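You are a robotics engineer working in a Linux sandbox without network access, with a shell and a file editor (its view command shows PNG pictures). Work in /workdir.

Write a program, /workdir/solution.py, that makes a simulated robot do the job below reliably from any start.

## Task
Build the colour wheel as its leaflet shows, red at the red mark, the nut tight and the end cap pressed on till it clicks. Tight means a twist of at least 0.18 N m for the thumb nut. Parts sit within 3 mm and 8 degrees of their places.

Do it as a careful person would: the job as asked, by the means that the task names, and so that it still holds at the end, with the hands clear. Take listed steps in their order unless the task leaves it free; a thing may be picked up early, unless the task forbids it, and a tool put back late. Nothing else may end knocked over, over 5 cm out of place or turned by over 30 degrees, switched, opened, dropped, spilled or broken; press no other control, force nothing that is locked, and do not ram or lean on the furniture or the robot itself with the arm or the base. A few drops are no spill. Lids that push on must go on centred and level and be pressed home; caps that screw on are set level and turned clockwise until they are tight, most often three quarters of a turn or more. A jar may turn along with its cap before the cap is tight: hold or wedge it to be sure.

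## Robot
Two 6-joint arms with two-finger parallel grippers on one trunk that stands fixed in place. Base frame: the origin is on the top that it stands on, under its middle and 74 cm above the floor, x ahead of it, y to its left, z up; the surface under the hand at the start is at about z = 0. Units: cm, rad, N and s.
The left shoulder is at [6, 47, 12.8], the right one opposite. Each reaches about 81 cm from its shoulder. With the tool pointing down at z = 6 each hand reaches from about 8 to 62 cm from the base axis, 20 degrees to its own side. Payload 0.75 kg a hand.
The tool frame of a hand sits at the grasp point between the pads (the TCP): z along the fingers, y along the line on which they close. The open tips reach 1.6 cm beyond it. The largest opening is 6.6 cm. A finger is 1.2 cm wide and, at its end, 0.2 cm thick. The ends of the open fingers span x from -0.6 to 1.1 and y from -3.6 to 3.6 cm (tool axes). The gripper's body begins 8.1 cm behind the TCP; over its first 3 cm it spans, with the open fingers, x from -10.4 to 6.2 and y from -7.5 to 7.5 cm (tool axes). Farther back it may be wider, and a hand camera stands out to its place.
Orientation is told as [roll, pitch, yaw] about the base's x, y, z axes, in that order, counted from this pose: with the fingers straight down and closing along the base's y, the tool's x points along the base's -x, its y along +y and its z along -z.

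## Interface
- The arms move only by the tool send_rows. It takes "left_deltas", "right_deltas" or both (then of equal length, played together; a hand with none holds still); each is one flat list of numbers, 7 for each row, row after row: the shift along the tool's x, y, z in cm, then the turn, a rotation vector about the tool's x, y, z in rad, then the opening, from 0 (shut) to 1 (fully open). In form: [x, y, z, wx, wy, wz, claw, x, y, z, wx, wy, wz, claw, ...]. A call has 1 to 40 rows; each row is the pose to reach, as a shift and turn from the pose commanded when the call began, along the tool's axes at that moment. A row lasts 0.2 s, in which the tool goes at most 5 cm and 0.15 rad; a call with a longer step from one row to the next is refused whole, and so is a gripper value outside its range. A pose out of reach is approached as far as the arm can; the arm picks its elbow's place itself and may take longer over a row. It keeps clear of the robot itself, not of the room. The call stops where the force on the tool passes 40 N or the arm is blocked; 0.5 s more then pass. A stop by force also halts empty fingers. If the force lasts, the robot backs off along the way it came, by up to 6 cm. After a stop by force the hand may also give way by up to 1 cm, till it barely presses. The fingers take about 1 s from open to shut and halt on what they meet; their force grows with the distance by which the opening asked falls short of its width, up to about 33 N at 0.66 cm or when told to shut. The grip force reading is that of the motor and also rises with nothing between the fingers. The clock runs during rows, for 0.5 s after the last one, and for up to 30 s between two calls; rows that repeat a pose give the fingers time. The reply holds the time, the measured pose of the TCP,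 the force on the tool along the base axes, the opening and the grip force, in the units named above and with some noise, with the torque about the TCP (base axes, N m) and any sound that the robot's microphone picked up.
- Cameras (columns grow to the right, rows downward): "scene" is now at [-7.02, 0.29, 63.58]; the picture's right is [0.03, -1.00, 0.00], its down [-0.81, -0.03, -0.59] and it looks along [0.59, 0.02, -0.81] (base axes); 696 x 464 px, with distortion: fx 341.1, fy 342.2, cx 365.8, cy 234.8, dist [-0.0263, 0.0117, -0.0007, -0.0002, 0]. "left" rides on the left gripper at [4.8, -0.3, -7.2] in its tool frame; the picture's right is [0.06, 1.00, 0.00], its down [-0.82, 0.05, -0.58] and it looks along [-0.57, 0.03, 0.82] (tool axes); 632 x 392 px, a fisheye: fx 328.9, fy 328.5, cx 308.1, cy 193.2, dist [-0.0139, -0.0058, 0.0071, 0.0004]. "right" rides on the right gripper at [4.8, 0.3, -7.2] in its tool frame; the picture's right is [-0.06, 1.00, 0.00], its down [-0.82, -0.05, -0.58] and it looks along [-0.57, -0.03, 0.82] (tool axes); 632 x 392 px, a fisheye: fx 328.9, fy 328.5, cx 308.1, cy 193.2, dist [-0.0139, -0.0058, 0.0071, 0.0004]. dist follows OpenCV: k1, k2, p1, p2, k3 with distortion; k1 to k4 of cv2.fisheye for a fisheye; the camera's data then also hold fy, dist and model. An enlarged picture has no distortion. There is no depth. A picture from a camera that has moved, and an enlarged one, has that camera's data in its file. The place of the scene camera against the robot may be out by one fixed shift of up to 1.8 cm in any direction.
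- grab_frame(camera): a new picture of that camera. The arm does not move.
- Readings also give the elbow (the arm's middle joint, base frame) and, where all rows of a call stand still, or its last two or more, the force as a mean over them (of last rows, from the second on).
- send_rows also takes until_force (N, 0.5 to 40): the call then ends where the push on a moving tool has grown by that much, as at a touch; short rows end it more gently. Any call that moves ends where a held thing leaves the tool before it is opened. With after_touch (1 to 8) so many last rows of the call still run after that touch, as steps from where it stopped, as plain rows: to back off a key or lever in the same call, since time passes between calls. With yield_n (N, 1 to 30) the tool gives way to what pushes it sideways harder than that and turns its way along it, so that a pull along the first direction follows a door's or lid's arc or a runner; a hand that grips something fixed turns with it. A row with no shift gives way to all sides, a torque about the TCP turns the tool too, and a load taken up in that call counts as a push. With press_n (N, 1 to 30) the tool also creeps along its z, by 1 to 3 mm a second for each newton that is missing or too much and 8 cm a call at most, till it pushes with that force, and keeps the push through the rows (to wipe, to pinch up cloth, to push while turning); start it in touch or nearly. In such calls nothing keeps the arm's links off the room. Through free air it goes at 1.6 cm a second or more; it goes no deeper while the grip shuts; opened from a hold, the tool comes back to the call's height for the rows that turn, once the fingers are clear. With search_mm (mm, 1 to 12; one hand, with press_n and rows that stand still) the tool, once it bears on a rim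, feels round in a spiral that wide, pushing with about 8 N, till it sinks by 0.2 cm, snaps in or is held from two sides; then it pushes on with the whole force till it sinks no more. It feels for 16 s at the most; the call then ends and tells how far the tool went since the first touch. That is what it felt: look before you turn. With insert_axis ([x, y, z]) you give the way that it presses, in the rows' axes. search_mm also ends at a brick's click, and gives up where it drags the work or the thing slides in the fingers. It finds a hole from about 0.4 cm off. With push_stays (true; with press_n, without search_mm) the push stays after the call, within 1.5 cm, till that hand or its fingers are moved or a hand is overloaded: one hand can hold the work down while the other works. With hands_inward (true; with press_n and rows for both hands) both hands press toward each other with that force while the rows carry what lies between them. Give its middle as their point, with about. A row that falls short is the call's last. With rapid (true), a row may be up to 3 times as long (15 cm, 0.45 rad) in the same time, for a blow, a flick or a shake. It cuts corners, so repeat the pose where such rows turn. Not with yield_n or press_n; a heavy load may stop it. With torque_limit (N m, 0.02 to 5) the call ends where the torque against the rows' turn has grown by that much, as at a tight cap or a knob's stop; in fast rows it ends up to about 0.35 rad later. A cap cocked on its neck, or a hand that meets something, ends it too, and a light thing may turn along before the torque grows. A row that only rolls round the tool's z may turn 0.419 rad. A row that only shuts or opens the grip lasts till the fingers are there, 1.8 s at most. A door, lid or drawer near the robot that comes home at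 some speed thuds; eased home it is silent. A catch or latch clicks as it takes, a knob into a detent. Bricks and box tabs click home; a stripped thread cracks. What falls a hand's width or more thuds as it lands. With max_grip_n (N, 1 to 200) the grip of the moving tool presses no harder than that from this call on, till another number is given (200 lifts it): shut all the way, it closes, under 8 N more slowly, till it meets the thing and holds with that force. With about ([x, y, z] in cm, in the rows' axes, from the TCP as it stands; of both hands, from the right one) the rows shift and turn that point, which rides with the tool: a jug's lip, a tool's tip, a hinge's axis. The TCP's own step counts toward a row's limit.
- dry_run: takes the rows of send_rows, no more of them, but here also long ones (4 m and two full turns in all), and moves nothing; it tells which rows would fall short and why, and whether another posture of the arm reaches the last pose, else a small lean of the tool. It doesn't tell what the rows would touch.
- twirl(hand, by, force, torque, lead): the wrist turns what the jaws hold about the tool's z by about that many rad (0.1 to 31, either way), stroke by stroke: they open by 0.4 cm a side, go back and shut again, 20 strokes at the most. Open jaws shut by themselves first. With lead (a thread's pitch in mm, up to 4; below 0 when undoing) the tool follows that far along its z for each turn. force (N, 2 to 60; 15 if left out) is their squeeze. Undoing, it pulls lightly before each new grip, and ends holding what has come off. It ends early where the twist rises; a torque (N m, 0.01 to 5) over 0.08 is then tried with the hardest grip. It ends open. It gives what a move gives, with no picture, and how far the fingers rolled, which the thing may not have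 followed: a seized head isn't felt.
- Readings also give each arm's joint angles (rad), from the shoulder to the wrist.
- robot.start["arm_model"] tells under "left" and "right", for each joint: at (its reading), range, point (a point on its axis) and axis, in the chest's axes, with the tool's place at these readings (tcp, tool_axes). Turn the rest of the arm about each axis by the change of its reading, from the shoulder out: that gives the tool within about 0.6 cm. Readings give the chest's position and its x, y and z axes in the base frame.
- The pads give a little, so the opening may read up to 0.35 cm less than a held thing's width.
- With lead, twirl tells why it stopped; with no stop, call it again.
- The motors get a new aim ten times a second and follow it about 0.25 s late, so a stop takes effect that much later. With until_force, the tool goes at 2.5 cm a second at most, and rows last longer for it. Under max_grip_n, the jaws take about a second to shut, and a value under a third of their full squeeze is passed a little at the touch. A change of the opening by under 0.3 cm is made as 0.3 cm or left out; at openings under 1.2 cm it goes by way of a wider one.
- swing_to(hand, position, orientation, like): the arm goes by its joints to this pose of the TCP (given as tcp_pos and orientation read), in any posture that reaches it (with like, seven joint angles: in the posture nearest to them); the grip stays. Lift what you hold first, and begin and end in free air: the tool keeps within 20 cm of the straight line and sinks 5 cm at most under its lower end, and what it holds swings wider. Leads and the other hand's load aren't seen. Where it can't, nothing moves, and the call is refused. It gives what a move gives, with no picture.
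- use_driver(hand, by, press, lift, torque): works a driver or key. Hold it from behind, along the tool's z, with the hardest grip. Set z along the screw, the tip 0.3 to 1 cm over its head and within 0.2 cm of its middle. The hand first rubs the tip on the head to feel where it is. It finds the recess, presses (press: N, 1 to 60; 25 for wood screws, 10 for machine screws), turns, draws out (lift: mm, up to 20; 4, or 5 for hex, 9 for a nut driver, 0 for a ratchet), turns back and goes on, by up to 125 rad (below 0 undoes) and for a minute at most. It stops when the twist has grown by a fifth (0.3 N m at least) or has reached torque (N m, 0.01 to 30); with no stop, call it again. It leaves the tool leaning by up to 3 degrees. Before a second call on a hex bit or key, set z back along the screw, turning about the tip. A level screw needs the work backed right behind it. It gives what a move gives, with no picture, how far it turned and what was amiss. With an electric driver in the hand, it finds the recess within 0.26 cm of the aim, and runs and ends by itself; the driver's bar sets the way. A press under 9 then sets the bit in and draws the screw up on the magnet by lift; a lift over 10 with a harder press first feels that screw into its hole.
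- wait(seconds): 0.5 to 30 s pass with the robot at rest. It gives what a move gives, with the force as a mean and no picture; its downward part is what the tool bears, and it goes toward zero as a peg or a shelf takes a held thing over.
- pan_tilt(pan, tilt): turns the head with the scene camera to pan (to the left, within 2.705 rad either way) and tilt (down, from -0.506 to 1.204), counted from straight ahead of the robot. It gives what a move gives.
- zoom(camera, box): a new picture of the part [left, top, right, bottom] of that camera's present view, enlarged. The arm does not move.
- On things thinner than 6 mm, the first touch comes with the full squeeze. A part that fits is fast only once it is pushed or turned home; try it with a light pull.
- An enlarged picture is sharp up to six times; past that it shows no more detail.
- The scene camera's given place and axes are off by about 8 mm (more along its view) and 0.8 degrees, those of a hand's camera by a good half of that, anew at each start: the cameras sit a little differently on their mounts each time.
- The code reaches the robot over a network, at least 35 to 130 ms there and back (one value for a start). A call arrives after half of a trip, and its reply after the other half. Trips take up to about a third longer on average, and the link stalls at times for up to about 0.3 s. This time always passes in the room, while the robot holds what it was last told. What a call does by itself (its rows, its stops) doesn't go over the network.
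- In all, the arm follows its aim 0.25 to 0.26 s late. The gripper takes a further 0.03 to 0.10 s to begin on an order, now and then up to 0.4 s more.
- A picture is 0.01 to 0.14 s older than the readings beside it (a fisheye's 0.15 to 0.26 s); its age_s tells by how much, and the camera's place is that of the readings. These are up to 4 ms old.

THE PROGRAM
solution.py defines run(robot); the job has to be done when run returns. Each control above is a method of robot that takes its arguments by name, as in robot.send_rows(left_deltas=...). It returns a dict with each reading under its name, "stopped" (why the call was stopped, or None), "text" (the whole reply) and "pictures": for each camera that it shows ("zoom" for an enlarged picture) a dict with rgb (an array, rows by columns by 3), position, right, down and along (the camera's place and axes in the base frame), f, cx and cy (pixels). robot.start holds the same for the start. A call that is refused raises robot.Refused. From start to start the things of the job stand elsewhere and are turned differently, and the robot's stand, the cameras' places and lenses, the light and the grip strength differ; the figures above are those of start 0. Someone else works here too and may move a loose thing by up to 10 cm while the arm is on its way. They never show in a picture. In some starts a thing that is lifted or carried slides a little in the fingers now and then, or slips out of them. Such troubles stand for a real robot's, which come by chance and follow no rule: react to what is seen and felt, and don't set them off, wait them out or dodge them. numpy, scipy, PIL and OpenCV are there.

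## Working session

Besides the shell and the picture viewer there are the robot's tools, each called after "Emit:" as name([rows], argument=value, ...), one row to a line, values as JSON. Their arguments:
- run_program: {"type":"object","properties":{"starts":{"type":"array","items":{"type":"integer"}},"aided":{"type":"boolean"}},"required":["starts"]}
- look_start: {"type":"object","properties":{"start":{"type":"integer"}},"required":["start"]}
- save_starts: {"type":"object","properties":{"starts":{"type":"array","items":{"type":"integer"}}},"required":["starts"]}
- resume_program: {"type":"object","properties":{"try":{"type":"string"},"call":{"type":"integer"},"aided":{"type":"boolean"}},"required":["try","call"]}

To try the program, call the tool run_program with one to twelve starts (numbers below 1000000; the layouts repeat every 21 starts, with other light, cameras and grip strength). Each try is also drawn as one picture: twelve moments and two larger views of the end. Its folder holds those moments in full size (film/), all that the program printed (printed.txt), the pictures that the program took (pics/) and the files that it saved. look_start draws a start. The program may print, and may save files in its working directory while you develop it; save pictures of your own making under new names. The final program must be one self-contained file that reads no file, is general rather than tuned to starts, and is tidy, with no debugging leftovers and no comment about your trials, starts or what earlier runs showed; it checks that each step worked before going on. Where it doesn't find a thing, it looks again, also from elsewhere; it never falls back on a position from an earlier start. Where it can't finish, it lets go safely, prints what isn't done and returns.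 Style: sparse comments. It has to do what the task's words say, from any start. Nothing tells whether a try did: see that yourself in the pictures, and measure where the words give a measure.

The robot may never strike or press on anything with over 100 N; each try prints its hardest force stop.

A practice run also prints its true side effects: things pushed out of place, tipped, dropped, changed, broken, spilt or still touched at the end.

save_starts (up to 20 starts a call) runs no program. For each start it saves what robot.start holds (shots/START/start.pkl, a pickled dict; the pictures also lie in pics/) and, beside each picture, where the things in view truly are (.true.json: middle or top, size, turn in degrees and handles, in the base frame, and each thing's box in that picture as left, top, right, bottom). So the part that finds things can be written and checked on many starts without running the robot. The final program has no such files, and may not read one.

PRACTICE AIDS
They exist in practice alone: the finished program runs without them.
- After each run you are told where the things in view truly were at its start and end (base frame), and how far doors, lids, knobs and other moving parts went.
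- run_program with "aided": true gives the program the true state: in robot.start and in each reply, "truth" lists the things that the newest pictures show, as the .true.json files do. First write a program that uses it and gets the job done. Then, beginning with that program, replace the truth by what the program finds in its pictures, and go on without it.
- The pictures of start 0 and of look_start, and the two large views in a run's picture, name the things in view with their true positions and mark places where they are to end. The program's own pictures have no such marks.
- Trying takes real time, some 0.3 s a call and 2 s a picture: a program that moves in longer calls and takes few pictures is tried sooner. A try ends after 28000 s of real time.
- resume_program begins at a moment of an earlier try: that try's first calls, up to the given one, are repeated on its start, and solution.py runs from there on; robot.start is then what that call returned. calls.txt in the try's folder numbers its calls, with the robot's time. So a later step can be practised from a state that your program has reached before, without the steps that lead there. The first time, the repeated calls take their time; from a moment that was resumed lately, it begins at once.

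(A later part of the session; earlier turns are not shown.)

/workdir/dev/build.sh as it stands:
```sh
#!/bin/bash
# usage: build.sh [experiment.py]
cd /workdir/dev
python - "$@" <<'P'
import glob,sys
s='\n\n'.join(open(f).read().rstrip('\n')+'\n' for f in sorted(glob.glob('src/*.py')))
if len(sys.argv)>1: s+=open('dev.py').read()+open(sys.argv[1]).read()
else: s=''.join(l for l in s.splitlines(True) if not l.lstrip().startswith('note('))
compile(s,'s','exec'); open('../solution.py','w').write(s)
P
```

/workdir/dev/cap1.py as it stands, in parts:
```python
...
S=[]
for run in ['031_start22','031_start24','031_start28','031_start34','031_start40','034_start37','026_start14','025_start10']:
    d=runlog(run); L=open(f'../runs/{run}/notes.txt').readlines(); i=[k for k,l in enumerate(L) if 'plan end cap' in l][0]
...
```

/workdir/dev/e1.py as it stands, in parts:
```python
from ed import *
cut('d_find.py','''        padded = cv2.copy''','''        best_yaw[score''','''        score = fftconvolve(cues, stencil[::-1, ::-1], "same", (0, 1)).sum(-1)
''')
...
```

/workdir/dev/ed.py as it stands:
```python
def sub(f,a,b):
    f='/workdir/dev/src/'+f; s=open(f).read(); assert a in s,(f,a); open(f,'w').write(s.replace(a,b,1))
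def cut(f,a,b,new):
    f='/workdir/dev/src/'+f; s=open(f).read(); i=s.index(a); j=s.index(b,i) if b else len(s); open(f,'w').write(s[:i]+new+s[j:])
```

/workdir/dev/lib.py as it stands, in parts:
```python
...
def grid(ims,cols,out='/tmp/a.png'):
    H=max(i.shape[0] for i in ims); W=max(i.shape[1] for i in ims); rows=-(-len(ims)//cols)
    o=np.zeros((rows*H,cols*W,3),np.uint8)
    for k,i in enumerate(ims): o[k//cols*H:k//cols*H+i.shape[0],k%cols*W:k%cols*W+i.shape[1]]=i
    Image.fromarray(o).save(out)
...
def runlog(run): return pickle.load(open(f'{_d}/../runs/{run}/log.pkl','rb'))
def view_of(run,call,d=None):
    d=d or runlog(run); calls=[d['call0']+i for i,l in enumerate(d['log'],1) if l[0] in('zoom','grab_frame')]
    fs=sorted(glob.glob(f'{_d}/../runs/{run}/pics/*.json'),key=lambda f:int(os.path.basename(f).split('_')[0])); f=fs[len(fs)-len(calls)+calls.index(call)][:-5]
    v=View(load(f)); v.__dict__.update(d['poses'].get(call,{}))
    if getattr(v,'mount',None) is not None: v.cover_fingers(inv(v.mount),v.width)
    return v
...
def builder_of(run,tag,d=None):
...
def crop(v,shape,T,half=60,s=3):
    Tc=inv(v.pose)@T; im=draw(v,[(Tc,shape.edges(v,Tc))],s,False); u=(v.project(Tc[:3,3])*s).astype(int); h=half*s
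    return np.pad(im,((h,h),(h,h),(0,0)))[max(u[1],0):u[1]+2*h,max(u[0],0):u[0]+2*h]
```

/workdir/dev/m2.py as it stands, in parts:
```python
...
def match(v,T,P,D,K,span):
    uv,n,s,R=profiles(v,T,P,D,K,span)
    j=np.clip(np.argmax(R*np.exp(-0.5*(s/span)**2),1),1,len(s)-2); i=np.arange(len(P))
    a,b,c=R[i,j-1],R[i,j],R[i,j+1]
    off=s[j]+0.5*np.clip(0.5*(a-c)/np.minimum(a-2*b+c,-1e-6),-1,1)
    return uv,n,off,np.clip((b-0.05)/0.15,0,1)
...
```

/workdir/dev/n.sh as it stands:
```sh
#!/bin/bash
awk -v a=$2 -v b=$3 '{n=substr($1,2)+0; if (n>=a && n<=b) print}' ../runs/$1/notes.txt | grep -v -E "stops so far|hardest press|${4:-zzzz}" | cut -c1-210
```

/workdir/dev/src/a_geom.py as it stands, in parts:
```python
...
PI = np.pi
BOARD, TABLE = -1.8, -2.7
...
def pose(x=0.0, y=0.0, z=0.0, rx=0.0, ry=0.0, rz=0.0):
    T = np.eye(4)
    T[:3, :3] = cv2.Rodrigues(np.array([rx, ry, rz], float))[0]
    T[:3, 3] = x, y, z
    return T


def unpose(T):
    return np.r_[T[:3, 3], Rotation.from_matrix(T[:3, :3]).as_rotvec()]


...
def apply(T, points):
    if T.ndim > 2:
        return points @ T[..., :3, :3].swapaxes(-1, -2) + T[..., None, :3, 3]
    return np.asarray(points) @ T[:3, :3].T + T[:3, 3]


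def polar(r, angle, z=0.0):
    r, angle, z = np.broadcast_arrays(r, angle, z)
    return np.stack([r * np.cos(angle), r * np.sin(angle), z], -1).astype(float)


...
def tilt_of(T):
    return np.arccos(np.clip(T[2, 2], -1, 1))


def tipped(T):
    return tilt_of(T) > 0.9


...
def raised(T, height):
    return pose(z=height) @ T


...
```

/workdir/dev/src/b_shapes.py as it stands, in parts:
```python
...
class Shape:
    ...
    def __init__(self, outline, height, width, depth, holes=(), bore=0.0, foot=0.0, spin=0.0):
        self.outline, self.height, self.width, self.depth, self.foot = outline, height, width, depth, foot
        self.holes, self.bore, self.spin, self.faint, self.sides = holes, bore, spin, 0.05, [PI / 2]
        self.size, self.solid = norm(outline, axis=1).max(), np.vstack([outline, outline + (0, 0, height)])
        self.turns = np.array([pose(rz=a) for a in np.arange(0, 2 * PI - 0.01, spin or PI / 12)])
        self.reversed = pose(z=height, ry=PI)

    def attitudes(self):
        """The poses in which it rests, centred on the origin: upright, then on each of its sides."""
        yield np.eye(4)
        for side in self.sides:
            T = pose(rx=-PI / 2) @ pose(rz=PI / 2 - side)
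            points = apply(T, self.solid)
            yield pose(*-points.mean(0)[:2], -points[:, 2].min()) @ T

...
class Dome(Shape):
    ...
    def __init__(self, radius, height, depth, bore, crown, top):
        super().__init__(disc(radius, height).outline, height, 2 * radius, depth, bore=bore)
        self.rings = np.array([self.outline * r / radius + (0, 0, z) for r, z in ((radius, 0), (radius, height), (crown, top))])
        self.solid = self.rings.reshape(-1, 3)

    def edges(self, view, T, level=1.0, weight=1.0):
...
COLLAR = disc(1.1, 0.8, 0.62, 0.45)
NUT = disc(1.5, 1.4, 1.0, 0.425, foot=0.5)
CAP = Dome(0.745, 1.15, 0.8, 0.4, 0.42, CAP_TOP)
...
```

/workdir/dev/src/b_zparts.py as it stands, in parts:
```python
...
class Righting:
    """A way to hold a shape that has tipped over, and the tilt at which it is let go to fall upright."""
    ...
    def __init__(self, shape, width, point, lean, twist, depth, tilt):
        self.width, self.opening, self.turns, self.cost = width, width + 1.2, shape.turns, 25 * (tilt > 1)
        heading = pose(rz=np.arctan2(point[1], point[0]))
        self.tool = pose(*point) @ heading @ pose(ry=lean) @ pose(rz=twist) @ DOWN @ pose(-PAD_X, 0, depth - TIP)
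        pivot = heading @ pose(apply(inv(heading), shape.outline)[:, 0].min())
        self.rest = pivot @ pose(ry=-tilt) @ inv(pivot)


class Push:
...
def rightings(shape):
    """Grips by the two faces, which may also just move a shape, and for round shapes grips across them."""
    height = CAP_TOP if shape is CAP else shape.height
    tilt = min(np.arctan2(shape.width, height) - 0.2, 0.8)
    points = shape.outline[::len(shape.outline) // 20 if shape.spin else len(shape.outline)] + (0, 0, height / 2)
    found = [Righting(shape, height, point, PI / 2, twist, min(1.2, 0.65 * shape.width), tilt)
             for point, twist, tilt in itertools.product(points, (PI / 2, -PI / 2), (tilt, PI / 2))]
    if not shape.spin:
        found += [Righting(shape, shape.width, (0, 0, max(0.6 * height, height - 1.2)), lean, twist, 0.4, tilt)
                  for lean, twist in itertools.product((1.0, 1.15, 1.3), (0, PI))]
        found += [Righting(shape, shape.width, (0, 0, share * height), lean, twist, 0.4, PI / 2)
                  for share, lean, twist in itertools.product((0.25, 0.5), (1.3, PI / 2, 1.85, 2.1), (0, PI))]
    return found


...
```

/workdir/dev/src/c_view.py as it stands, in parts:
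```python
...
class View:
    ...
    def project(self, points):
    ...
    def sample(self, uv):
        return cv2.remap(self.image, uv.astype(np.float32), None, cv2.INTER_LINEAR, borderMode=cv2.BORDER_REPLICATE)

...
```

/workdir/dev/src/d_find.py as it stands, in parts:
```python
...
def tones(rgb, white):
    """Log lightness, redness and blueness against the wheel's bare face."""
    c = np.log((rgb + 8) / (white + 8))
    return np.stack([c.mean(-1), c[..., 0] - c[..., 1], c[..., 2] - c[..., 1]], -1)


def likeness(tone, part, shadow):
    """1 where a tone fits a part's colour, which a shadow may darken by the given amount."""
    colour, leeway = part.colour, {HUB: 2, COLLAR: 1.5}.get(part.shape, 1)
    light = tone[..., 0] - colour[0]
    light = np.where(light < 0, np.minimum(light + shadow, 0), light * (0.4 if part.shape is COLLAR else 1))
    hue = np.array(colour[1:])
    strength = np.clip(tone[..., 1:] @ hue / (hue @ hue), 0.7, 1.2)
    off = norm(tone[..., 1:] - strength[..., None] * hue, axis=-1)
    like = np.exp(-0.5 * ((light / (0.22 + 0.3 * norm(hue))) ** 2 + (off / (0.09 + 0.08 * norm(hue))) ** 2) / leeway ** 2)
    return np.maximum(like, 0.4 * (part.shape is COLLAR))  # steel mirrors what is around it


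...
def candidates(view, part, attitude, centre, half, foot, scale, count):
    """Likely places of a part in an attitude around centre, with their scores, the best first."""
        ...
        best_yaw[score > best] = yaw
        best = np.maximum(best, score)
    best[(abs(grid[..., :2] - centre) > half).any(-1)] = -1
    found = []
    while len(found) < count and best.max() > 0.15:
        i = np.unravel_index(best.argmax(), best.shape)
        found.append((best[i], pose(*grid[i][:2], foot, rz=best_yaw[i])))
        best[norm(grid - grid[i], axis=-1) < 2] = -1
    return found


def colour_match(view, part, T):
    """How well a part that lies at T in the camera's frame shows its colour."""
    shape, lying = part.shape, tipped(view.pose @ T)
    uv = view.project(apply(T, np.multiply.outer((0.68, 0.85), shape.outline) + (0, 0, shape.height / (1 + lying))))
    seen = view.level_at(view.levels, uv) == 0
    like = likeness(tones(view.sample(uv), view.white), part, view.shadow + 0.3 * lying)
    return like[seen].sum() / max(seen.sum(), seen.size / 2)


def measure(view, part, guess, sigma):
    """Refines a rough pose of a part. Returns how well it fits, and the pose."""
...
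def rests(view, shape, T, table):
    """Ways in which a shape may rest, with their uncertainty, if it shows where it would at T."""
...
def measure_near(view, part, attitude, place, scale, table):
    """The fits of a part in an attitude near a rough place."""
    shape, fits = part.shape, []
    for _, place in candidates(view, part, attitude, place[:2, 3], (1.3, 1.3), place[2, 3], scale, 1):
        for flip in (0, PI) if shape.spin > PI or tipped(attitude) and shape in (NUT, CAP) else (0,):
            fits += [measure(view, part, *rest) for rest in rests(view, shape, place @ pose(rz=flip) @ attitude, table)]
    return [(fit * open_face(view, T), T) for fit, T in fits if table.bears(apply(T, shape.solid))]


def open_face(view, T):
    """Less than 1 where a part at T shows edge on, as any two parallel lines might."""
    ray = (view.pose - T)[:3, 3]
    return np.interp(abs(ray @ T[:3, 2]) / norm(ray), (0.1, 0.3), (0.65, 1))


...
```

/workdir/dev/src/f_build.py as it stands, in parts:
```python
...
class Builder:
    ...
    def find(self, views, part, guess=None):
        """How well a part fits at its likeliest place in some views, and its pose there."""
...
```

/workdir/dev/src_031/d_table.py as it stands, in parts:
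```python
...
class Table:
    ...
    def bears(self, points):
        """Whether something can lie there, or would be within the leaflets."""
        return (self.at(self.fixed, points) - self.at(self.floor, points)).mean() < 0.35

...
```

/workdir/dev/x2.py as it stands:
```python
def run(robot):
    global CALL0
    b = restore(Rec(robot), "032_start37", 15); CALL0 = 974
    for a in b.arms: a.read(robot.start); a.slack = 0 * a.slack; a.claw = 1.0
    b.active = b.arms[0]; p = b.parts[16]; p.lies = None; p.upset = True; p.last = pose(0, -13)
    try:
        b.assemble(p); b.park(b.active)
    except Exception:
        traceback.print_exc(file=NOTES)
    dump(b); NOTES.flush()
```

View /tmp/a.png

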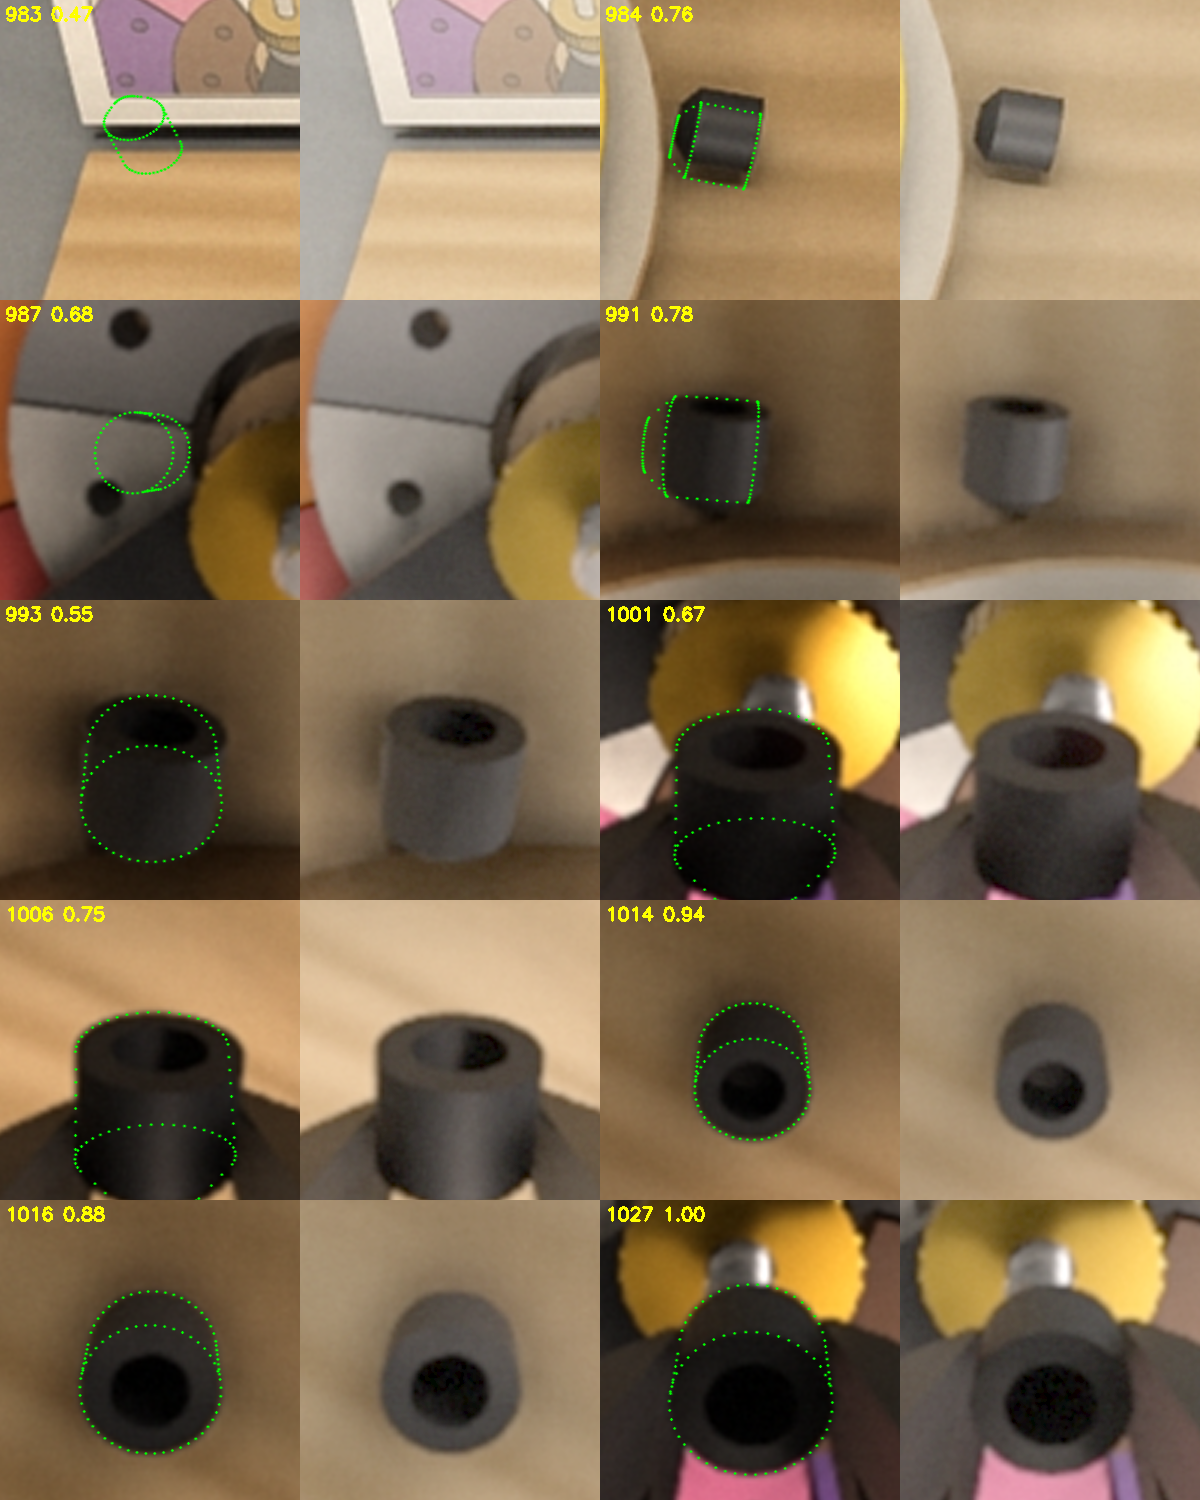

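```bash
cd /workdir/dev; export OMP_NUM_THREADS=1 OPENBLAS_NUM_THREADS=1; cat > cap5.py <<'P'
from lib import *
def ratio(v,T,z):
    uv=v.project(apply(T,polar(np.array([[0.1],[0.22],[0.55],[0.62]]),np.arange(12)*PI/6,z)))
    g=v.sample(uv).mean(-1); return (g[:2].mean()+5)/(g[2:].mean()+5), g[:2].mean(), g[2:].mean()
for run in sys.argv[1:]:
    d=runlog(run); L=open(f'../runs/{run}/notes.txt').readlines(); out=[]
    for l in L:
        m=re.match(r'#(\d+) found end cap ([\d.]+) \[([^]]*)\]',l) if (re:=__import__('re')) else 0
        if m and float(m[2])>0.8:
            c=int(m[1]); g=np.array(m[3].split(),float); T=pose(*g[:3],*np.radians(g[3:]))
            fs=[x for x in d['views'] if c-7<x[0]<=c and x[4]=='CAP']
            if not fs: continue
            f=max(fs,key=lambda x:(x[2][1]-3*norm((view_of(run,x[0],d).pose@x[2][0]-T)[:3,3]) if x[2][1]>0.75 else -99)); v=view_of(run,f[0],d)
            out.append('%d %s %.2f(%.0f/%.0f)'%(c,'h' if v.model=='fisheye' else 's',*ratio(v,f[2][0],1.15)))
    print(run,' '.join(out[:6]))
P
python cap5.py 035_start37 031_start22 031_start24 031_start28 031_start34 031_start40 026_start14 025_start10 026_start19 026_start18 024_start9 024_start2 2>&1 | cut -c1-200
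```

```text
035_start37 1014 h 0.25(6/38) 1104 h 0.20(2/31) 1179 h 0.21(3/34) 1276 h 0.19(3/35) 1359 h 0.19(2/35) 1440 h 0.22(5/40)
031_start22 38 s 1.09(52/47) 693 h 0.95(52/55)
031_start24 659 h 0.88(37/43)
031_start28 689 h 0.92(46/50)
031_start34 38 s 1.06(34/32) 568 h 0.82(26/34)
031_start40 38 s 1.10(56/50) 653 h 0.93(29/31)
026_start14 681 h 0.99(44/44)
025_start10 51 s 1.11(44/39) 649 h 0.93(27/29)
026_start19 38 s 1.13(50/43) 823 h 1.00(37/36)
026_start18 38 s 1.15(46/40) 669 h 1.03(38/36)
024_start9 
024_start2 38 s 1.10(56/50) 849 h 0.97(36/38)
```

```bash
cd /workdir/dev; export OMP_NUM_THREADS=1 OPENBLAS_NUM_THREADS=1; cat > /tmp/e.py <<'P'
from ed import *
sub('b_shapes.py','''        for side in self.sides:
            T = pose(rx=-PI / 2) @ pose(rz=PI / 2 - side)
''','''        for side, tilt in itertools.product(self.sides, self.tilts):
            T = pose(rx=-tilt) @ pose(rz=PI / 2 - side)
''')
sub('b_shapes.py','''        self.holes, self.bore, self.spin, self.faint, self.sides = holes, bore, spin, 0.05, [PI / 2]
''','''        self.holes, self.bore, self.spin, self.faint = holes, bore, spin, 0.05
        self.sides, self.tilts = [PI / 2], [PI / 2]
''')
sub('b_shapes.py','''        self.solid = self.rings.reshape(-1, 3)
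''','''        self.solid, self.tilts = self.rings.reshape(-1, 3), [PI / 2, PI - np.arctan2(top - height, radius - crown), PI]
''')
sub('d_find.py','''    return like[seen].sum() / max(seen.sum(), seen.size / 2)
''','''    return like[seen].sum() / max(seen.sum(), seen.size / 2) * (mouth_match(view, T) if shape is CAP else 1)


def mouth_match(view, T):
    """Less than 1 where the near end of a cap at T shows a dark mouth that it shouldn't, or none where it should."""
    eye = inv(T)[:3, 3]
    uv = view.project(apply(T, polar(np.array([[0.15], [0.58]]), np.arange(12) * PI / 6, CAP.height * (eye[2] > 0))))
    inner, outer = view.sample(uv).mean((1, 2)) + 5
    dark = np.interp(inner / outer, (0.5, 0.75), (1, 0))
    return 1 - 0.7 * abs(dark - (eye[2] < 0)) * (abs(eye[2]) > 0.25 * norm(eye))
''')
cut('d_find.py','    shape, fits = part.shape, []\n','def open_face','''    shape, fits = part.shape, []
    flips = 8 if shape is CAP and tipped(attitude) else 2 if shape.spin > PI or tipped(attitude) and shape is NUT else 1
    for _, place in candidates(view, part, attitude, place[:2, 3], (1.3, 1.3), place[2, 3], scale, 1):
        for flip in np.arange(flips) * 2 * PI / flips:
            fits += [measure(view, part, *rest) for rest in rests(view, shape, place @ pose(rz=flip) @ attitude, table)]
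    return [(fit * (1 if shape is CAP else open_face(view, T)), T) for fit, T in fits if table.bears(apply(T, shape.solid))]


''')
sub('b_zparts.py','''        self.width, self.opening, self.turns, self.cost = width, width + 1.2, shape.turns, 25 * (tilt > 1)
''','''        self.width, self.opening, self.turns, self.cost = width, width + 1.2, shape.turns, 25 * ((tilt > 1) + int(tilt > 2))
''')
sub('b_zparts.py','''        self.rest = pivot @ pose(ry=-tilt) @ inv(pivot)
''','''        rest = pivot @ pose(ry=-tilt) @ inv(pivot)
        self.rest = raised(rest, -apply(rest, shape.solid)[:, 2].min())
''')
cut('b_zparts.py','        found += [Righting(shape, shape.width, (0, 0, max','    return found','''        found += [Righting(shape, shape.width, (0, 0, max(0.6 * height, height - 1.2)), lean, twist, 0.4, tilt)
                  for lean, twist in itertools.product((1.0, 1.15, 1.3), (0, PI))]
        found += [Righting(shape, shape.width, (0, 0, share * height), rest + lean, twist, 0.4, rest) for share, rest, lean, twist
                  in itertools.product((0.25, 0.5), shape.tilts[:2], (-0.3, 0, 0.25, 0.5), (0, PI))]
''')
sub('b_zparts.py','''"""Grips by the two faces, which may also just move a shape, and for round shapes grips across them."""''','''"""Grips by the two faces and, for round shapes, across them. Some just move a shape, or right it part of the way."""''')
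P
PYTHONPATH=$PYTHONPATH:. python /tmp/e.py; cat > cap6.py <<'P'
from lib import *
import time
ims=[]
for run,cs in (('034_start37',[(952,.8,-13),(957,.8,-12.7),(970,.8,-12.2),(980,.8,-12.2),(985,.8,-12.5)]),('035_start37',[(984,0,-13),(991,0,-13),(1014,9,-15),(1104,0,-18)]),('032_start37',[])):
    d=runlog(run); b=builder_of('032_start37',15); p=b.parts[16]; p.upset=True; p.lies=None
    for c,x,y in cs:
        v=view_of(run,c,d); t=time.time(); fit,T=b.find([(v,(x,y),(3,3),BOARD)],p)
        print(c,round(fit,2),T[:3,3],np.degrees(tilt_of(T)).round(),round(time.time()-t,1))
        v.image=255*(v.image/255)**0.6; ims.append(crop(v,CAP,T,45,3))
grid(ims,5)
P
python cap6.py
```

```text
952 0.74 [  0.814 -13.588  -1.252] 95.0 3.6
957 0.66 [  0.736 -13.097  -0.403] 131.0 3.4
970 0.63 [ -0.005 -13.083  -1.184] 89.0 4.3
980 0.61 [  1.311 -12.842  -1.026] 87.0 3.4
985 0.94 [  0.711 -13.121  -0.45 ] 131.0 1.6
984 0.5 [ -1.018 -12.078   0.513] 94.0 10.7
991 0.79 [  0.214 -13.83   -1.037] 90.0 2.6
1014 0.84 [  9.142 -15.002  -0.278] 180.0 1.1
1104 0.87 [  0.079 -18.012  -0.3  ] 180.0 1.1
```

View /tmp/a.png

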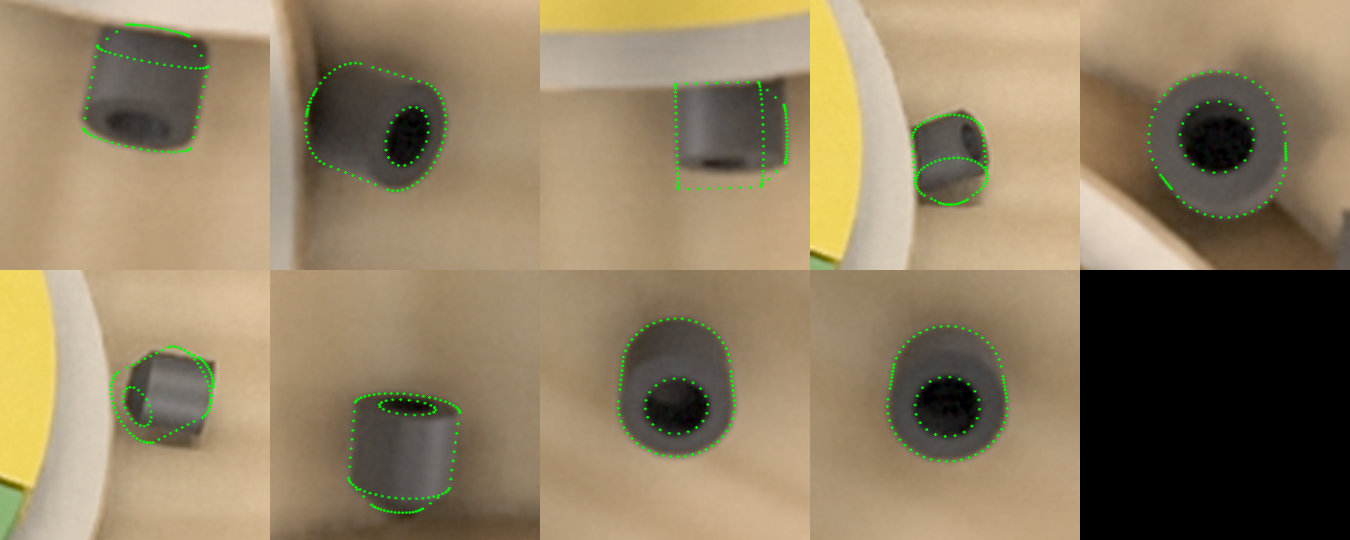

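```bash
cd /workdir/dev; export OMP_NUM_THREADS=1 OPENBLAS_NUM_THREADS=1; cat > cap7.py <<'P'
from lib import *
d=runlog('035_start37'); b=builder_of('032_start37',15); p=b.parts[16]; p.upset=True; p.lies=None
v=view_of('035_start37',991,d); fit,T=b.find([(v,(0,-13),(3,3),BOARD)],p); print(unpose(T))
for c in (991,984):
    v=view_of('035_start37',c,d); f,T2=measure(v,p,T,0.06); Tc=inv(v.pose)@T2; print(c,f,unpose(T2),colour_match(v,p,Tc),mouth_match(v,Tc))
    uv=v.project(apply(Tc,np.multiply.outer((0.68,0.85),CAP.outline)+(0,0,CAP.height/2))); t=tones(v.sample(uv),v.white); print(np.percentile(t,(10,50,90),axis=(0,1)))
for att in CAP.attitudes(): print([(round(s,2),T[:2,3]) for s,T in candidates(v,p,att,(0,-13),(3,3),BOARD,0.186,3)],[(round(s,2),T[:2,3]) for s,T in candidates(v,p,att,(0,-13.5),(1.3,1.3),BOARD,0.075,1)])
print([(round(f,2),unpose(T).round(1)) for f,T in sorted(measure_near(v,p,list(CAP.attitudes())[1],pose(0,-13.5,BOARD),0.075,b.table),key=first)[-3:]])
P
python cap7.py
```

```text
[  0.214 -13.83   -1.037  -1.567   0.177  -0.167]
991 0.7781257771162091 [  0.22  -13.826  -1.036  -1.573   0.176  -0.155] 0.9281276510398824 1.0
[[-1.753 -0.046  0.003]
 [-1.558 -0.03   0.072]
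 [-1.124  0.014  0.104]]
984 0.4300216138280217 [ -0.117 -13.776  -1.09   -1.597   0.207  -0.178] 0.3239274579822612 1.0
[[-1.397 -0.046 -0.197]
 [-0.898 -0.036  0.065]
 [-0.77   0.121  0.104]]
[(np.float64(0.94), array([  0.091, -13.095])), (np.float64(0.24), array([ -1.955, -12.909])), (np.float64(0.21), array([ -0.839, -10.119]))] [(np.float64(0.86), array([  0.48 , -13.245]))]
[(np.float64(1.03), array([  0.277, -12.909])), (np.float64(0.28), array([ -0.653, -10.119])), (np.float64(0.24), array([ -2.885, -11.049]))] [(np.float64(0.99), array([  0.405, -13.02 ]))]
[(np.float64(1.05), array([  0.277, -13.095])), (np.float64(0.27), array([ -0.839, -10.119])), (np.float64(0.24), array([ -2.885, -10.863]))] [(np.float64(0.98), array([ -0.045, -13.17 ]))]
[(np.float64(1.03), array([  0.091, -13.095])), (np.float64(0.26), array([ -0.653, -10.119])), (np.float64(0.26), array([ -2.885, -10.863]))] [(np.float64(0.92), array([ -0.045, -13.02 ]))]
[(np.float64(0.5), array([ -1. , -12.1,   0.5,  -0.6,   2. ,  -1.8])), (np.float64(0.52), array([ -1.6, -11.8,   1.4,  -0.6,   2. ,  -1.8])), (np.float64(0.73), array([  0.2, -13.9,  -1. ,  -1.6,   0.2,  -0.2]))]
```

```bash
cd /workdir/dev; export OMP_NUM_THREADS=1 OPENBLAS_NUM_THREADS=1; cat > /tmp/e.py <<'P'
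from ed import *
sub('d_find.py','''light * (0.4 if part.shape is COLLAR else 1))''','''light * (0.4 if shiny else 1))''')
sub('d_find.py','''    light = tone[..., 0] - colour[0]
''','''    light, shiny = tone[..., 0] - colour[0], part.shape is COLLAR or part.shape is CAP and part.upset
''')
P
PYTHONPATH=$PYTHONPATH:. python /tmp/e.py; python cap6.py; ./build.sh x2.py
```

```text
952 0.74 [  0.814 -13.588  -1.252] 95.0 2.9
957 0.66 [  0.736 -13.097  -0.403] 131.0 3.2
970 0.65 [ -0.012 -13.059  -1.122] 89.0 4.0
980 0.61 [  1.311 -12.842  -1.026] 87.0 3.3
985 0.94 [  0.711 -13.121  -0.45 ] 131.0 1.5
984 0.66 [  0.23  -12.668  -1.127] 91.0 2.1
991 0.79 [  0.214 -13.83   -1.037] 90.0 2.6
1014 0.84 [  9.142 -15.002  -0.278] 180.0 1.1
1104 0.87 [  0.079 -18.012  -0.3  ] 180.0 1.1
```

Emit:
resume_program(try="034_start37", call=974)

```text
start 37: the program ran to its end; ended at 1977 s after 108 calls; force stops 0; side effects: none; picture: runs/036_start37/film.png
truly, at the start (base frame, cm): red colour block middle [13.0, -9.2, 0.8], turned -173.0 degrees; orange colour block middle [34.4, -43.5, 1.7], turned -7.0 degrees; yellow colour block middle [19.5, 11.9, 1.4], turned 158.0 degrees; green colour block middle [49.2, 25.0, 1.7], turned 89.0 degrees; teal colour block middle [33.5, -28.7, 1.7], turned -82.0 degrees; blue colour block middle [20.0, 24.2, 1.5], turned 97.0 degrees; purple colour block middle [14.5, -21.7, 0.8], turned -156.0 degrees; pink colour block middle [33.5, 31.3, 1.7], turned -95.0 degrees; white shade block middle [41.9, 17.3, 2.3], turned -96.0 degrees; grey shade block middle [48.2, -45.9, 2.3], turned -146.0 degrees; black shade block middle [45.5, 37.2, 2.3], turned 179.0 degrees; brown shade block middle [41.9, -26.7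, 2.3], turned -83.0 degrees; wooden hub middle [47.8, 13.1, 2.8], turned -177.0 degrees; pointer middle [49.2, -4.7, 1.3], turned -87.0 degrees; steel collar middle [43.0, 10.0, 1.3], turned 43.0 degrees; thumb nut middle [49.7, -22.1, 1.6], turned 96.0 degrees
truly, at the end (base frame, cm): red colour block middle [39.6, -5.8, 3.5], turned -91.0 degrees; orange colour block middle [37.4, -10.9, 3.5], turned -136.0 degrees; yellow colour block middle [32.3, -13.0, 3.5], turned 179.0 degrees; green colour block middle [27.2, -10.7, 3.5], turned 134.0 degrees; teal colour block middle [25.2, -5.6, 3.5], turned 89.0 degrees; blue colour block middle [27.4, -0.5, 3.5], turned 44.0 degrees; purple colour block middle [32.5, 1.5, 3.5], turned -1.0 degrees; pink colour block middle [37.6, -0.7, 3.5], turned -46.0 degrees; white shade block middle [35.9, -5.8, 4.1], turned -91.0 degrees; grey shade block middle [32.4, -9.1, 4.1], turned 179.0 degrees; black shade block middle [29.0, -5.7, 4.1], turned 89.0 degrees; brown shade block middle [32.5, -2.3, 4.1], turned -1.0 degrees; wooden hub middle [32.4, -5.7, 4.6], turned 155.0 degrees; pointer middle [32.4, -5.7, 6.9], turned 179.0 degrees; steel collar middle [32.4, -5.7, 7.7], turned 26.0 degrees; thumb nut middle [32.4, -5.7, 8.8], turned 42.0 degrees
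Trying again: the fingers did not get down beside the end cap
```

```bash
cd /workdir/dev; ./n.sh 036_start37 974 1130 "miss|way|CIRCLE|wheel \[" | head -70
```

```text
#977 follow [ 0.13 -0.95  0.16  0.1   0.24 -0.9 ] 0.84
#983 found end cap 0.83 [  0.17 -13.87  -1.02 -91.32  11.85 -10.83]
#984 plan end cap 27.25 right [  1.24   0.     0.37 142.15   0.   110.42] [  0.17 -13.87  -1.02 -81.46 -62.75 -78.38] [   0.   -18.    -1.8   -0.    -0.  -135. ] set_down 19.33
#987 found end cap 0.74 [  0.25 -13.85  -1.08 -78.69 -61.93 -75.6 ]
#989 close [  0.23 -13.85  -1.01 -77.98 -63.21 -77.19] 0.81 0.61
#994 at grip [ 0.11  0.1   0.04 -0.29  0.08 -0.18] 1.2
#995 width 1.36 20.3
#999 hold [ 0.1  -0.07 -0.11  0.04  0.31 -0.  ] 0.96 47
#1001 set down [ 0.04 -0.06  0.1   0.19  0.5  -0.19] 8.6
#1005 plan end cap 2.44 right [0.3  0.   1.95 0.   0.   0.  ] [  0.04 -17.88  -1.8    0.09  -0.53  30.19] [ 0.   0.   7.3 -0.   0.  60. ] fit 18.46
#1008 found end cap 0.66 [  1.74 -17.38  -1.56 -89.82 -36.69  33.83]
#1009 plan end cap 12.29 right [ 1.24  0.    0.93  0.   74.48  0.  ] [  1.74 -17.38  -1.56 -37.47 -89.55 -34.25] [  0.  -18.   -1.8   0.    0.  180. ] set_down 17.84
#1012 found end cap 0.75 [  0.54 -17.39  -1.14 -83.09  36.29 -36.6 ]
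#1013 plan end cap 5.38 right [  1.08   0.     1.51 108.93   0.   143.3 ] [   0.54  -17.39   -1.14 -100.79  -28.87  -95.49] [   0.   -18.    -1.8   -0.    -0.  -120. ] set_down 23.8
#1016 found end cap 0.88 [   0.64  -17.27   -1.41 -100.83  -31.61  -93.23]
#1018 close [   0.63  -17.26   -1.41 -100.91  -31.28  -93.  ] 0.88 0.96
#1021 at grip [ 0.09  0.02 -0.4   0.18  0.01 -0.27] 10.8
#1022 TROUBLE the fingers did not get down beside the end cap
#1025 plan end cap 12.56 right [  1.38  -0.3    0.75 -69.28  69.28 -69.28] [   0.63  -17.26   -1.41 -100.91  -31.22  -92.95] [  -6.   -22.    -1.8   -0.    -0.  -150. ] set_down 17.81
#1028 found end cap 0.75 [  0.53 -17.3   -1.18 -83.24  34.67 -35.57]
#1030 close [  0.56 -17.31  -1.16 -98.84 -30.26 -94.73] 0.7 0.91
#1033 at grip [-0.03  0.01  0.07  0.08 -0.1  -0.37] 2.0
#1034 width 1.44 20.2
#1038 hold [ 0.12 -0.06  0.08  0.22 -0.12 -0.53] 0.84 27
#1040 set down [-0.11 -0.23  0.16  0.07  0.23  0.26] 5.4
#1044 plan end cap 2.39 right [0.3  0.   1.95 0.   0.   0.  ] [ -5.96 -21.71  -1.8    0.19  -0.16   0.25] [ 0.   0.   7.3 -0.   0.  60. ] fit 12.0
#1047 found end cap 0.91 [ -5.77 -21.88  -1.74  -0.1   -0.     0.94]
#1049 close [ -5.79 -21.87  -1.75  -0.24   0.08   0.43] 0.95 0.9
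#1053 at grip [ 0.03 -0.04  0.01 -0.13  0.08  0.18] 2.1
#1054 width 1.4 20.1
#1058 hold [ 0.19  0.02  0.11 -0.11  0.19 -0.  ] 0.88 36
#1063 aimed [-0.06 -0.05  8.56 -0.41  0.16  0.3 ]
#1064 in [-0.02 -0.06  7.59 -0.48 -0.24  0.35] [1.0, 1.1, 1.6]
#1065 hold [-0.04  0.01  0.02  0.24  0.96  0.  ] 0.93 38
#1069 on wheel end cap [ 0.03 -0.04  0.21 -0.4  -0.02  0.07] 0.92 0.95
#1072 on wheel end cap [ 0.03 -0.03  0.17 -0.36  0.18  0.01] 0.92 0.95
#1076 TEXT heard: snap
#1076 pressed [-0.16  0.04 -0.03 -0.05 -0.06 -0.2 ] [-2.3, -3.3, 11.3] 0.0
#1080 on wheel end cap [-0.01 -0.01  0.   -0.44  0.    0.07] 0.95 0.9
```

```bash
cd /workdir/dev; sed -n '1007,1012p' ../runs/035_start37/calls.txt; sed -i 's/CALL0 = 974/CALL0 = 1010/; s/pose(0, -13)/pose(9, -15)/' x2.py; ./build.sh x2.py
```

```text
1007 1856.3 s send_rows
1008 1857.9 s send_rows
1009 1859.1 s send_rows
1010 1860.7 s send_rows
1011 1860.8 s dry_run
1012 1861.1 s dry_run
```

Emit:
resume_program(try="035_start37", call=1010)

```text
start 37: the program ran to its end; ended at 2170 s after 160 calls; force stops 0; side effects: none; picture: runs/037_start37/film.png
truly, at the start (base frame, cm): red colour block middle [13.0, -9.2, 0.8], turned -173.0 degrees; orange colour block middle [34.4, -43.5, 1.7], turned -7.0 degrees; yellow colour block middle [19.5, 11.9, 1.4], turned 158.0 degrees; green colour block middle [49.2, 25.0, 1.7], turned 89.0 degrees; teal colour block middle [33.5, -28.7, 1.7], turned -82.0 degrees; blue colour block middle [20.0, 24.2, 1.5], turned 97.0 degrees; purple colour block middle [14.5, -21.7, 0.8], turned -156.0 degrees; pink colour block middle [33.5, 31.3, 1.7], turned -95.0 degrees; white shade block middle [41.9, 17.3, 2.3], turned -96.0 degrees; grey shade block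 middle [48.2, -45.9, 2.3], turned -146.0 degrees; black shade block middle [45.5, 37.2, 2.3], turned 179.0 degrees; brown shade block middle [41.9, -26.7, 2.3], turned -83.0 degrees; wooden hub middle [47.8, 13.1, 2.8], turned -177.0 degrees; pointer middle [49.2, -4.7, 1.3], turned -87.0 degrees; steel collar middle [43.0, 10.0, 1.3], turned 43.0 degrees; thumb nut middle [49.7, -22.1, 1.6], turned 96.0 degrees
truly, at the end (base frame, cm): red colour block middle [39.7, -5.8, 3.5], turned -91.0 degrees; orange colour block middle [37.4, -10.9, 3.5], turned -136.0 degrees; yellow colour block middle [32.3, -13.0, 3.5], turned 179.0 degrees; green colour block middle [27.2, -10.7, 3.5], turned 134.0 degrees; teal colour block middle [25.2, -5.6, 3.5], turned 89.0 degrees; blue colour block middle [27.4, -0.5, 3.5], turned 44.0 degrees; purple colour block middle [32.5, 1.5, 3.5], turned -1.0 degrees; pink colour block middle [37.6, -0.7, 3.5], turned -46.0 degrees; white shade block middle [35.9, -5.8, 4.1], turned -91.0 degrees; grey shade block middle [32.4, -9.1, 4.1], turned 179.0 degrees; black shade block middle [29.0, -5.7, 4.1], turned 89.0 degrees; brown shade block middle [32.5, -2.2, 4.1], turned -1.0 degrees; wooden hub middle [32.4, -5.7, 4.6], turned 155.0 degrees; pointer middle [32.4, -5.7, 6.9], turned 179.0 degrees; steel collar middle [32.4, -5.7, 7.7], turned 26.0 degrees; thumb nut middle [32.4, -5.7, 8.8], turned 42.0 degrees
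```

```bash
cd /workdir/dev; ./n.sh 037_start37 974 1230 "miss|way|CIRCLE|wheel \[" | head -70
```

```text
#1013 follow [ 0.14 -0.95  0.16  0.11  0.2  -0.91] 0.85
#1019 found end cap 0.75 [   9.1   -14.94   -0.25   88.56 -155.64   -1.07]
#1020 found end cap 0.27 [  0.94  -3.63   1.18 -68.72 -68.48  66.24]
#1023 found end cap 0.52 [  1.6   -3.96   3.36 -87.05 -19.36  19.48]
#1023 on wheel end cap [-0.27  0.17 -0.07  0.11 -0.37  0.01] 0.39 0.12
#1023 on wheel end cap [-0.2   0.2   0.75 -0.22 -0.39 -0.  ] 0.24 0.08
#1024 plan end cap 52.25 right [  0.1    0.    -0.86   0.   161.53   0.  ] [   9.1   -14.94   -0.25   67.46 -165.8    -0.87] [  8.  -16.   -1.8  -0.   -0.  -90. ] set_down 22.92
#1027 found end cap 0.81 [  9.15 -15.01  -0.26 -66.15 167.29   0.31]
#1029 close [   9.14  -15.01   -0.27   67.26 -166.69    0.15] 1.0 0.6
#1032 at grip [-0.04  0.02 -0.    0.23 -0.04 -0.09] 0.5
#1033 width 1.4 20.5
#1037 hold [ 0.19 -0.06  0.12  0.24 -0.54  0.13] 0.89 50
#1039 set down [ 0.26 -0.    0.19 -0.21 -0.16  0.13] 4.9
#1043 plan end cap 2.52 right [0.3  0.   1.95 0.   0.   0.  ] [  7.99 -15.69  -1.8   -0.17   0.02  44.76] [ 0.   0.   7.3 -0.  -0.  60. ] fit 25.72
#1046 found end cap 0.83 [  8.   -13.17  -0.28 -41.82 174.82   0.04]
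#1047 plan end cap 52.39 right [  0.66   0.    -0.67 177.67   0.    28.89] [   8.    -13.17   -0.28 -140.15  112.61   -0.21] [   8.   -16.    -1.8   -0.    -0.  -135. ] set_down 23.32
#1050 found end cap 0.86 [  7.94 -13.18  -1.62   0.29   0.35  -0.88]
#1051 plan end cap 2.55 right [0.3  0.   1.95 0.   0.   0.  ] [  7.94 -13.18  -1.62   0.4    0.24  39.09] [ 0.   0.   7.3 -0.  -0.  60. ] fit 27.36
#1054 found end cap 0.87 [   8.03  -13.16   -0.28   -2.63 -179.65   -0.37]
#1055 plan end cap 52.4 right [  0.1    0.    -0.86   0.   161.53   0.  ] [   8.03  -13.16   -0.28   62.34 -168.63   -0.53] [  8.  -16.   -1.8  -0.   -0.  -90. ] set_down 23.18
#1058 found end cap 0.81 [   8.    -13.16   -0.26   59.53 -169.78    0.41]
#1060 close [   8.    -13.16   -0.25   61.74 -168.66    0.24] 1.0 0.63
#1063 at grip [-0.03  0.31  0.06 -0.29 -0.4  -0.47] 1.6
#1064 width 1.36 20.6
#1068 hold [ 0.01 -0.03  0.05 -0.03 -1.92 -0.  ] 0.85 45
#1070 set down [ 0.08  0.06  0.1  -0.03 -0.95  0.15] 6.5
#1074 plan end cap 2.53 right [0.3  0.   1.95 0.   0.   0.  ] [  8.05 -15.89  -1.8   -0.9    0.34  29.88] [ 0.   0.   7.3 -0.  -0.  60. ] fit 25.75
#1077 found end cap 0.78 [   7.91  -14.44   -0.55 -135.32    9.1    -4.68]
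#1078 plan end cap 28.32 right [  1.2    0.     0.06 154.81   0.    91.83] [   7.91  -14.44   -0.55 -123.24  -68.12  -35.13] [   8.   -16.    -1.8   -0.    -0.  -135. ] set_down 30.65
#1081 found end cap 0.8 [   7.86  -14.39   -0.46 -128.    -66.34  -34.17]
#1083 close [   7.87  -14.39   -0.41 -127.18  -68.73  -35.3 ] 0.99 0.57
#1086 at grip [-0.17 -0.04 -0.1   0.12 -0.14 -0.18] 0.4
#1087 width 1.4 20.2
#1091 hold [-0.08 -0.06 -0.09  0.73 -0.79 -0.  ] 0.94 51
#1093 set down [ 0.03 -0.03 -0.21  0.69 -0.76  0.1 ] 8.4
#1097 plan end cap 2.52 right [0.3  0.   1.95 0.   0.   0.  ] [  7.83 -16.14  -1.8   -0.3    0.72  30.69] [ 0.   0.   7.3 -0.  -0.  60. ] fit 25.46
#1100 found end cap 0.66 [  8.46 -15.54  -1.19 -85.52  35.12 -34.75]
#1101 plan end cap 3.27 right [  1.08   0.     1.51 108.93   0.   143.3 ] [   8.46  -15.54   -1.19 -101.18  -41.86  -99.9 ] [   8.   -16.    -1.8   -0.    -0.  -135. ] set_down 31.01
#1104 found end cap 0.86 [   8.45  -15.51   -1.39 -103.8   -44.05  -97.69]
#1106 close [   8.45  -15.52   -1.37 -104.12  -43.19  -97.71] 0.87 0.94
#1110 at grip [ 0.09  0.14 -0.15  0.01  0.06 -0.19] 10.5
#1112 width 1.4 20.6
#1116 hold [-0.04 -0.03 -0.05  1.04 -2.06 -0.37] 0.92 56
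#1118 set down [-0.29 -0.43  0.06  0.88 -1.89  1.15] 2.4
#1122 plan end cap 2.55 right [0.3  0.   1.95 0.   0.   0.  ] [  7.88 -15.51  -1.8   -1.05   1.61  31.45] [ 0.   0.   7.3 -0.  -0.  60. ] fit 26.17
#1125 found end cap 0.91 [  7.6  -15.86  -1.73  -0.01   0.05  30.62]
#1127 close [  7.57 -15.89  -1.73   0.06   0.05  31.46] 0.95 0.94
#1130 at grip [-0.06 -0.12  0.12 -0.03 -0.14  0.19] 3.1
#1131 width 1.4 19.8
#1135 hold [ 0.22  0.03  0.1  -0.19  0.2   0.  ] 0.86 36
#1138 aimed [ 0.02 -0.04  8.78  0.45 -0.26 -0.12]
#1139 in [ 0.08 -0.24  8.24 -0.08 -0.94 -0.12] [0.9, 3.1, 13.2]
#1142 hold [-0.04  0.   -0.01  0.27  0.04  0.  ] 0.95 39
#1145 aimed [ 0.02  0.16  8.42  0.04  0.19 -0.14]
#1146 in [ 0.31  0.11  8.17 -0.2  -0.55 -0.2 ] [1.8, 4.0, 12.3]
#1149 hold [-0.11 -0.01  0.08 -0.1   6.39 -0.01] 0.95 39
#1151 aimed [-0.14  0.    8.66  0.53 -0.   -0.11]
#1152 in [-0.07 -0.05  7.52  0.4  -0.05 -0.28] [1.1, 0.4, 4.5]
#1153 hold [-0.05  0.01  0.05 -0.12  1.78 -0.  ] 0.9 37
#1155 TEXT heard: snap
#1157 on wheel end cap [ 0.02 -0.05  0.21 -0.2   0.08  0.07] 0.92 0.95
#1160 on wheel end cap [ 0.03 -0.03  0.16 -0.4   0.01  0.05] 0.93 0.93
#1164 pressed [-0.09  0.07 -0.16 -0.2  -0.38 -0.01] [-1.7, -4.2, 14.6] 0.0
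#1168 on wheel end cap [ 0.04 -0.04  0.14 -0.42  0.06  0.04] 0.96 0.92
```

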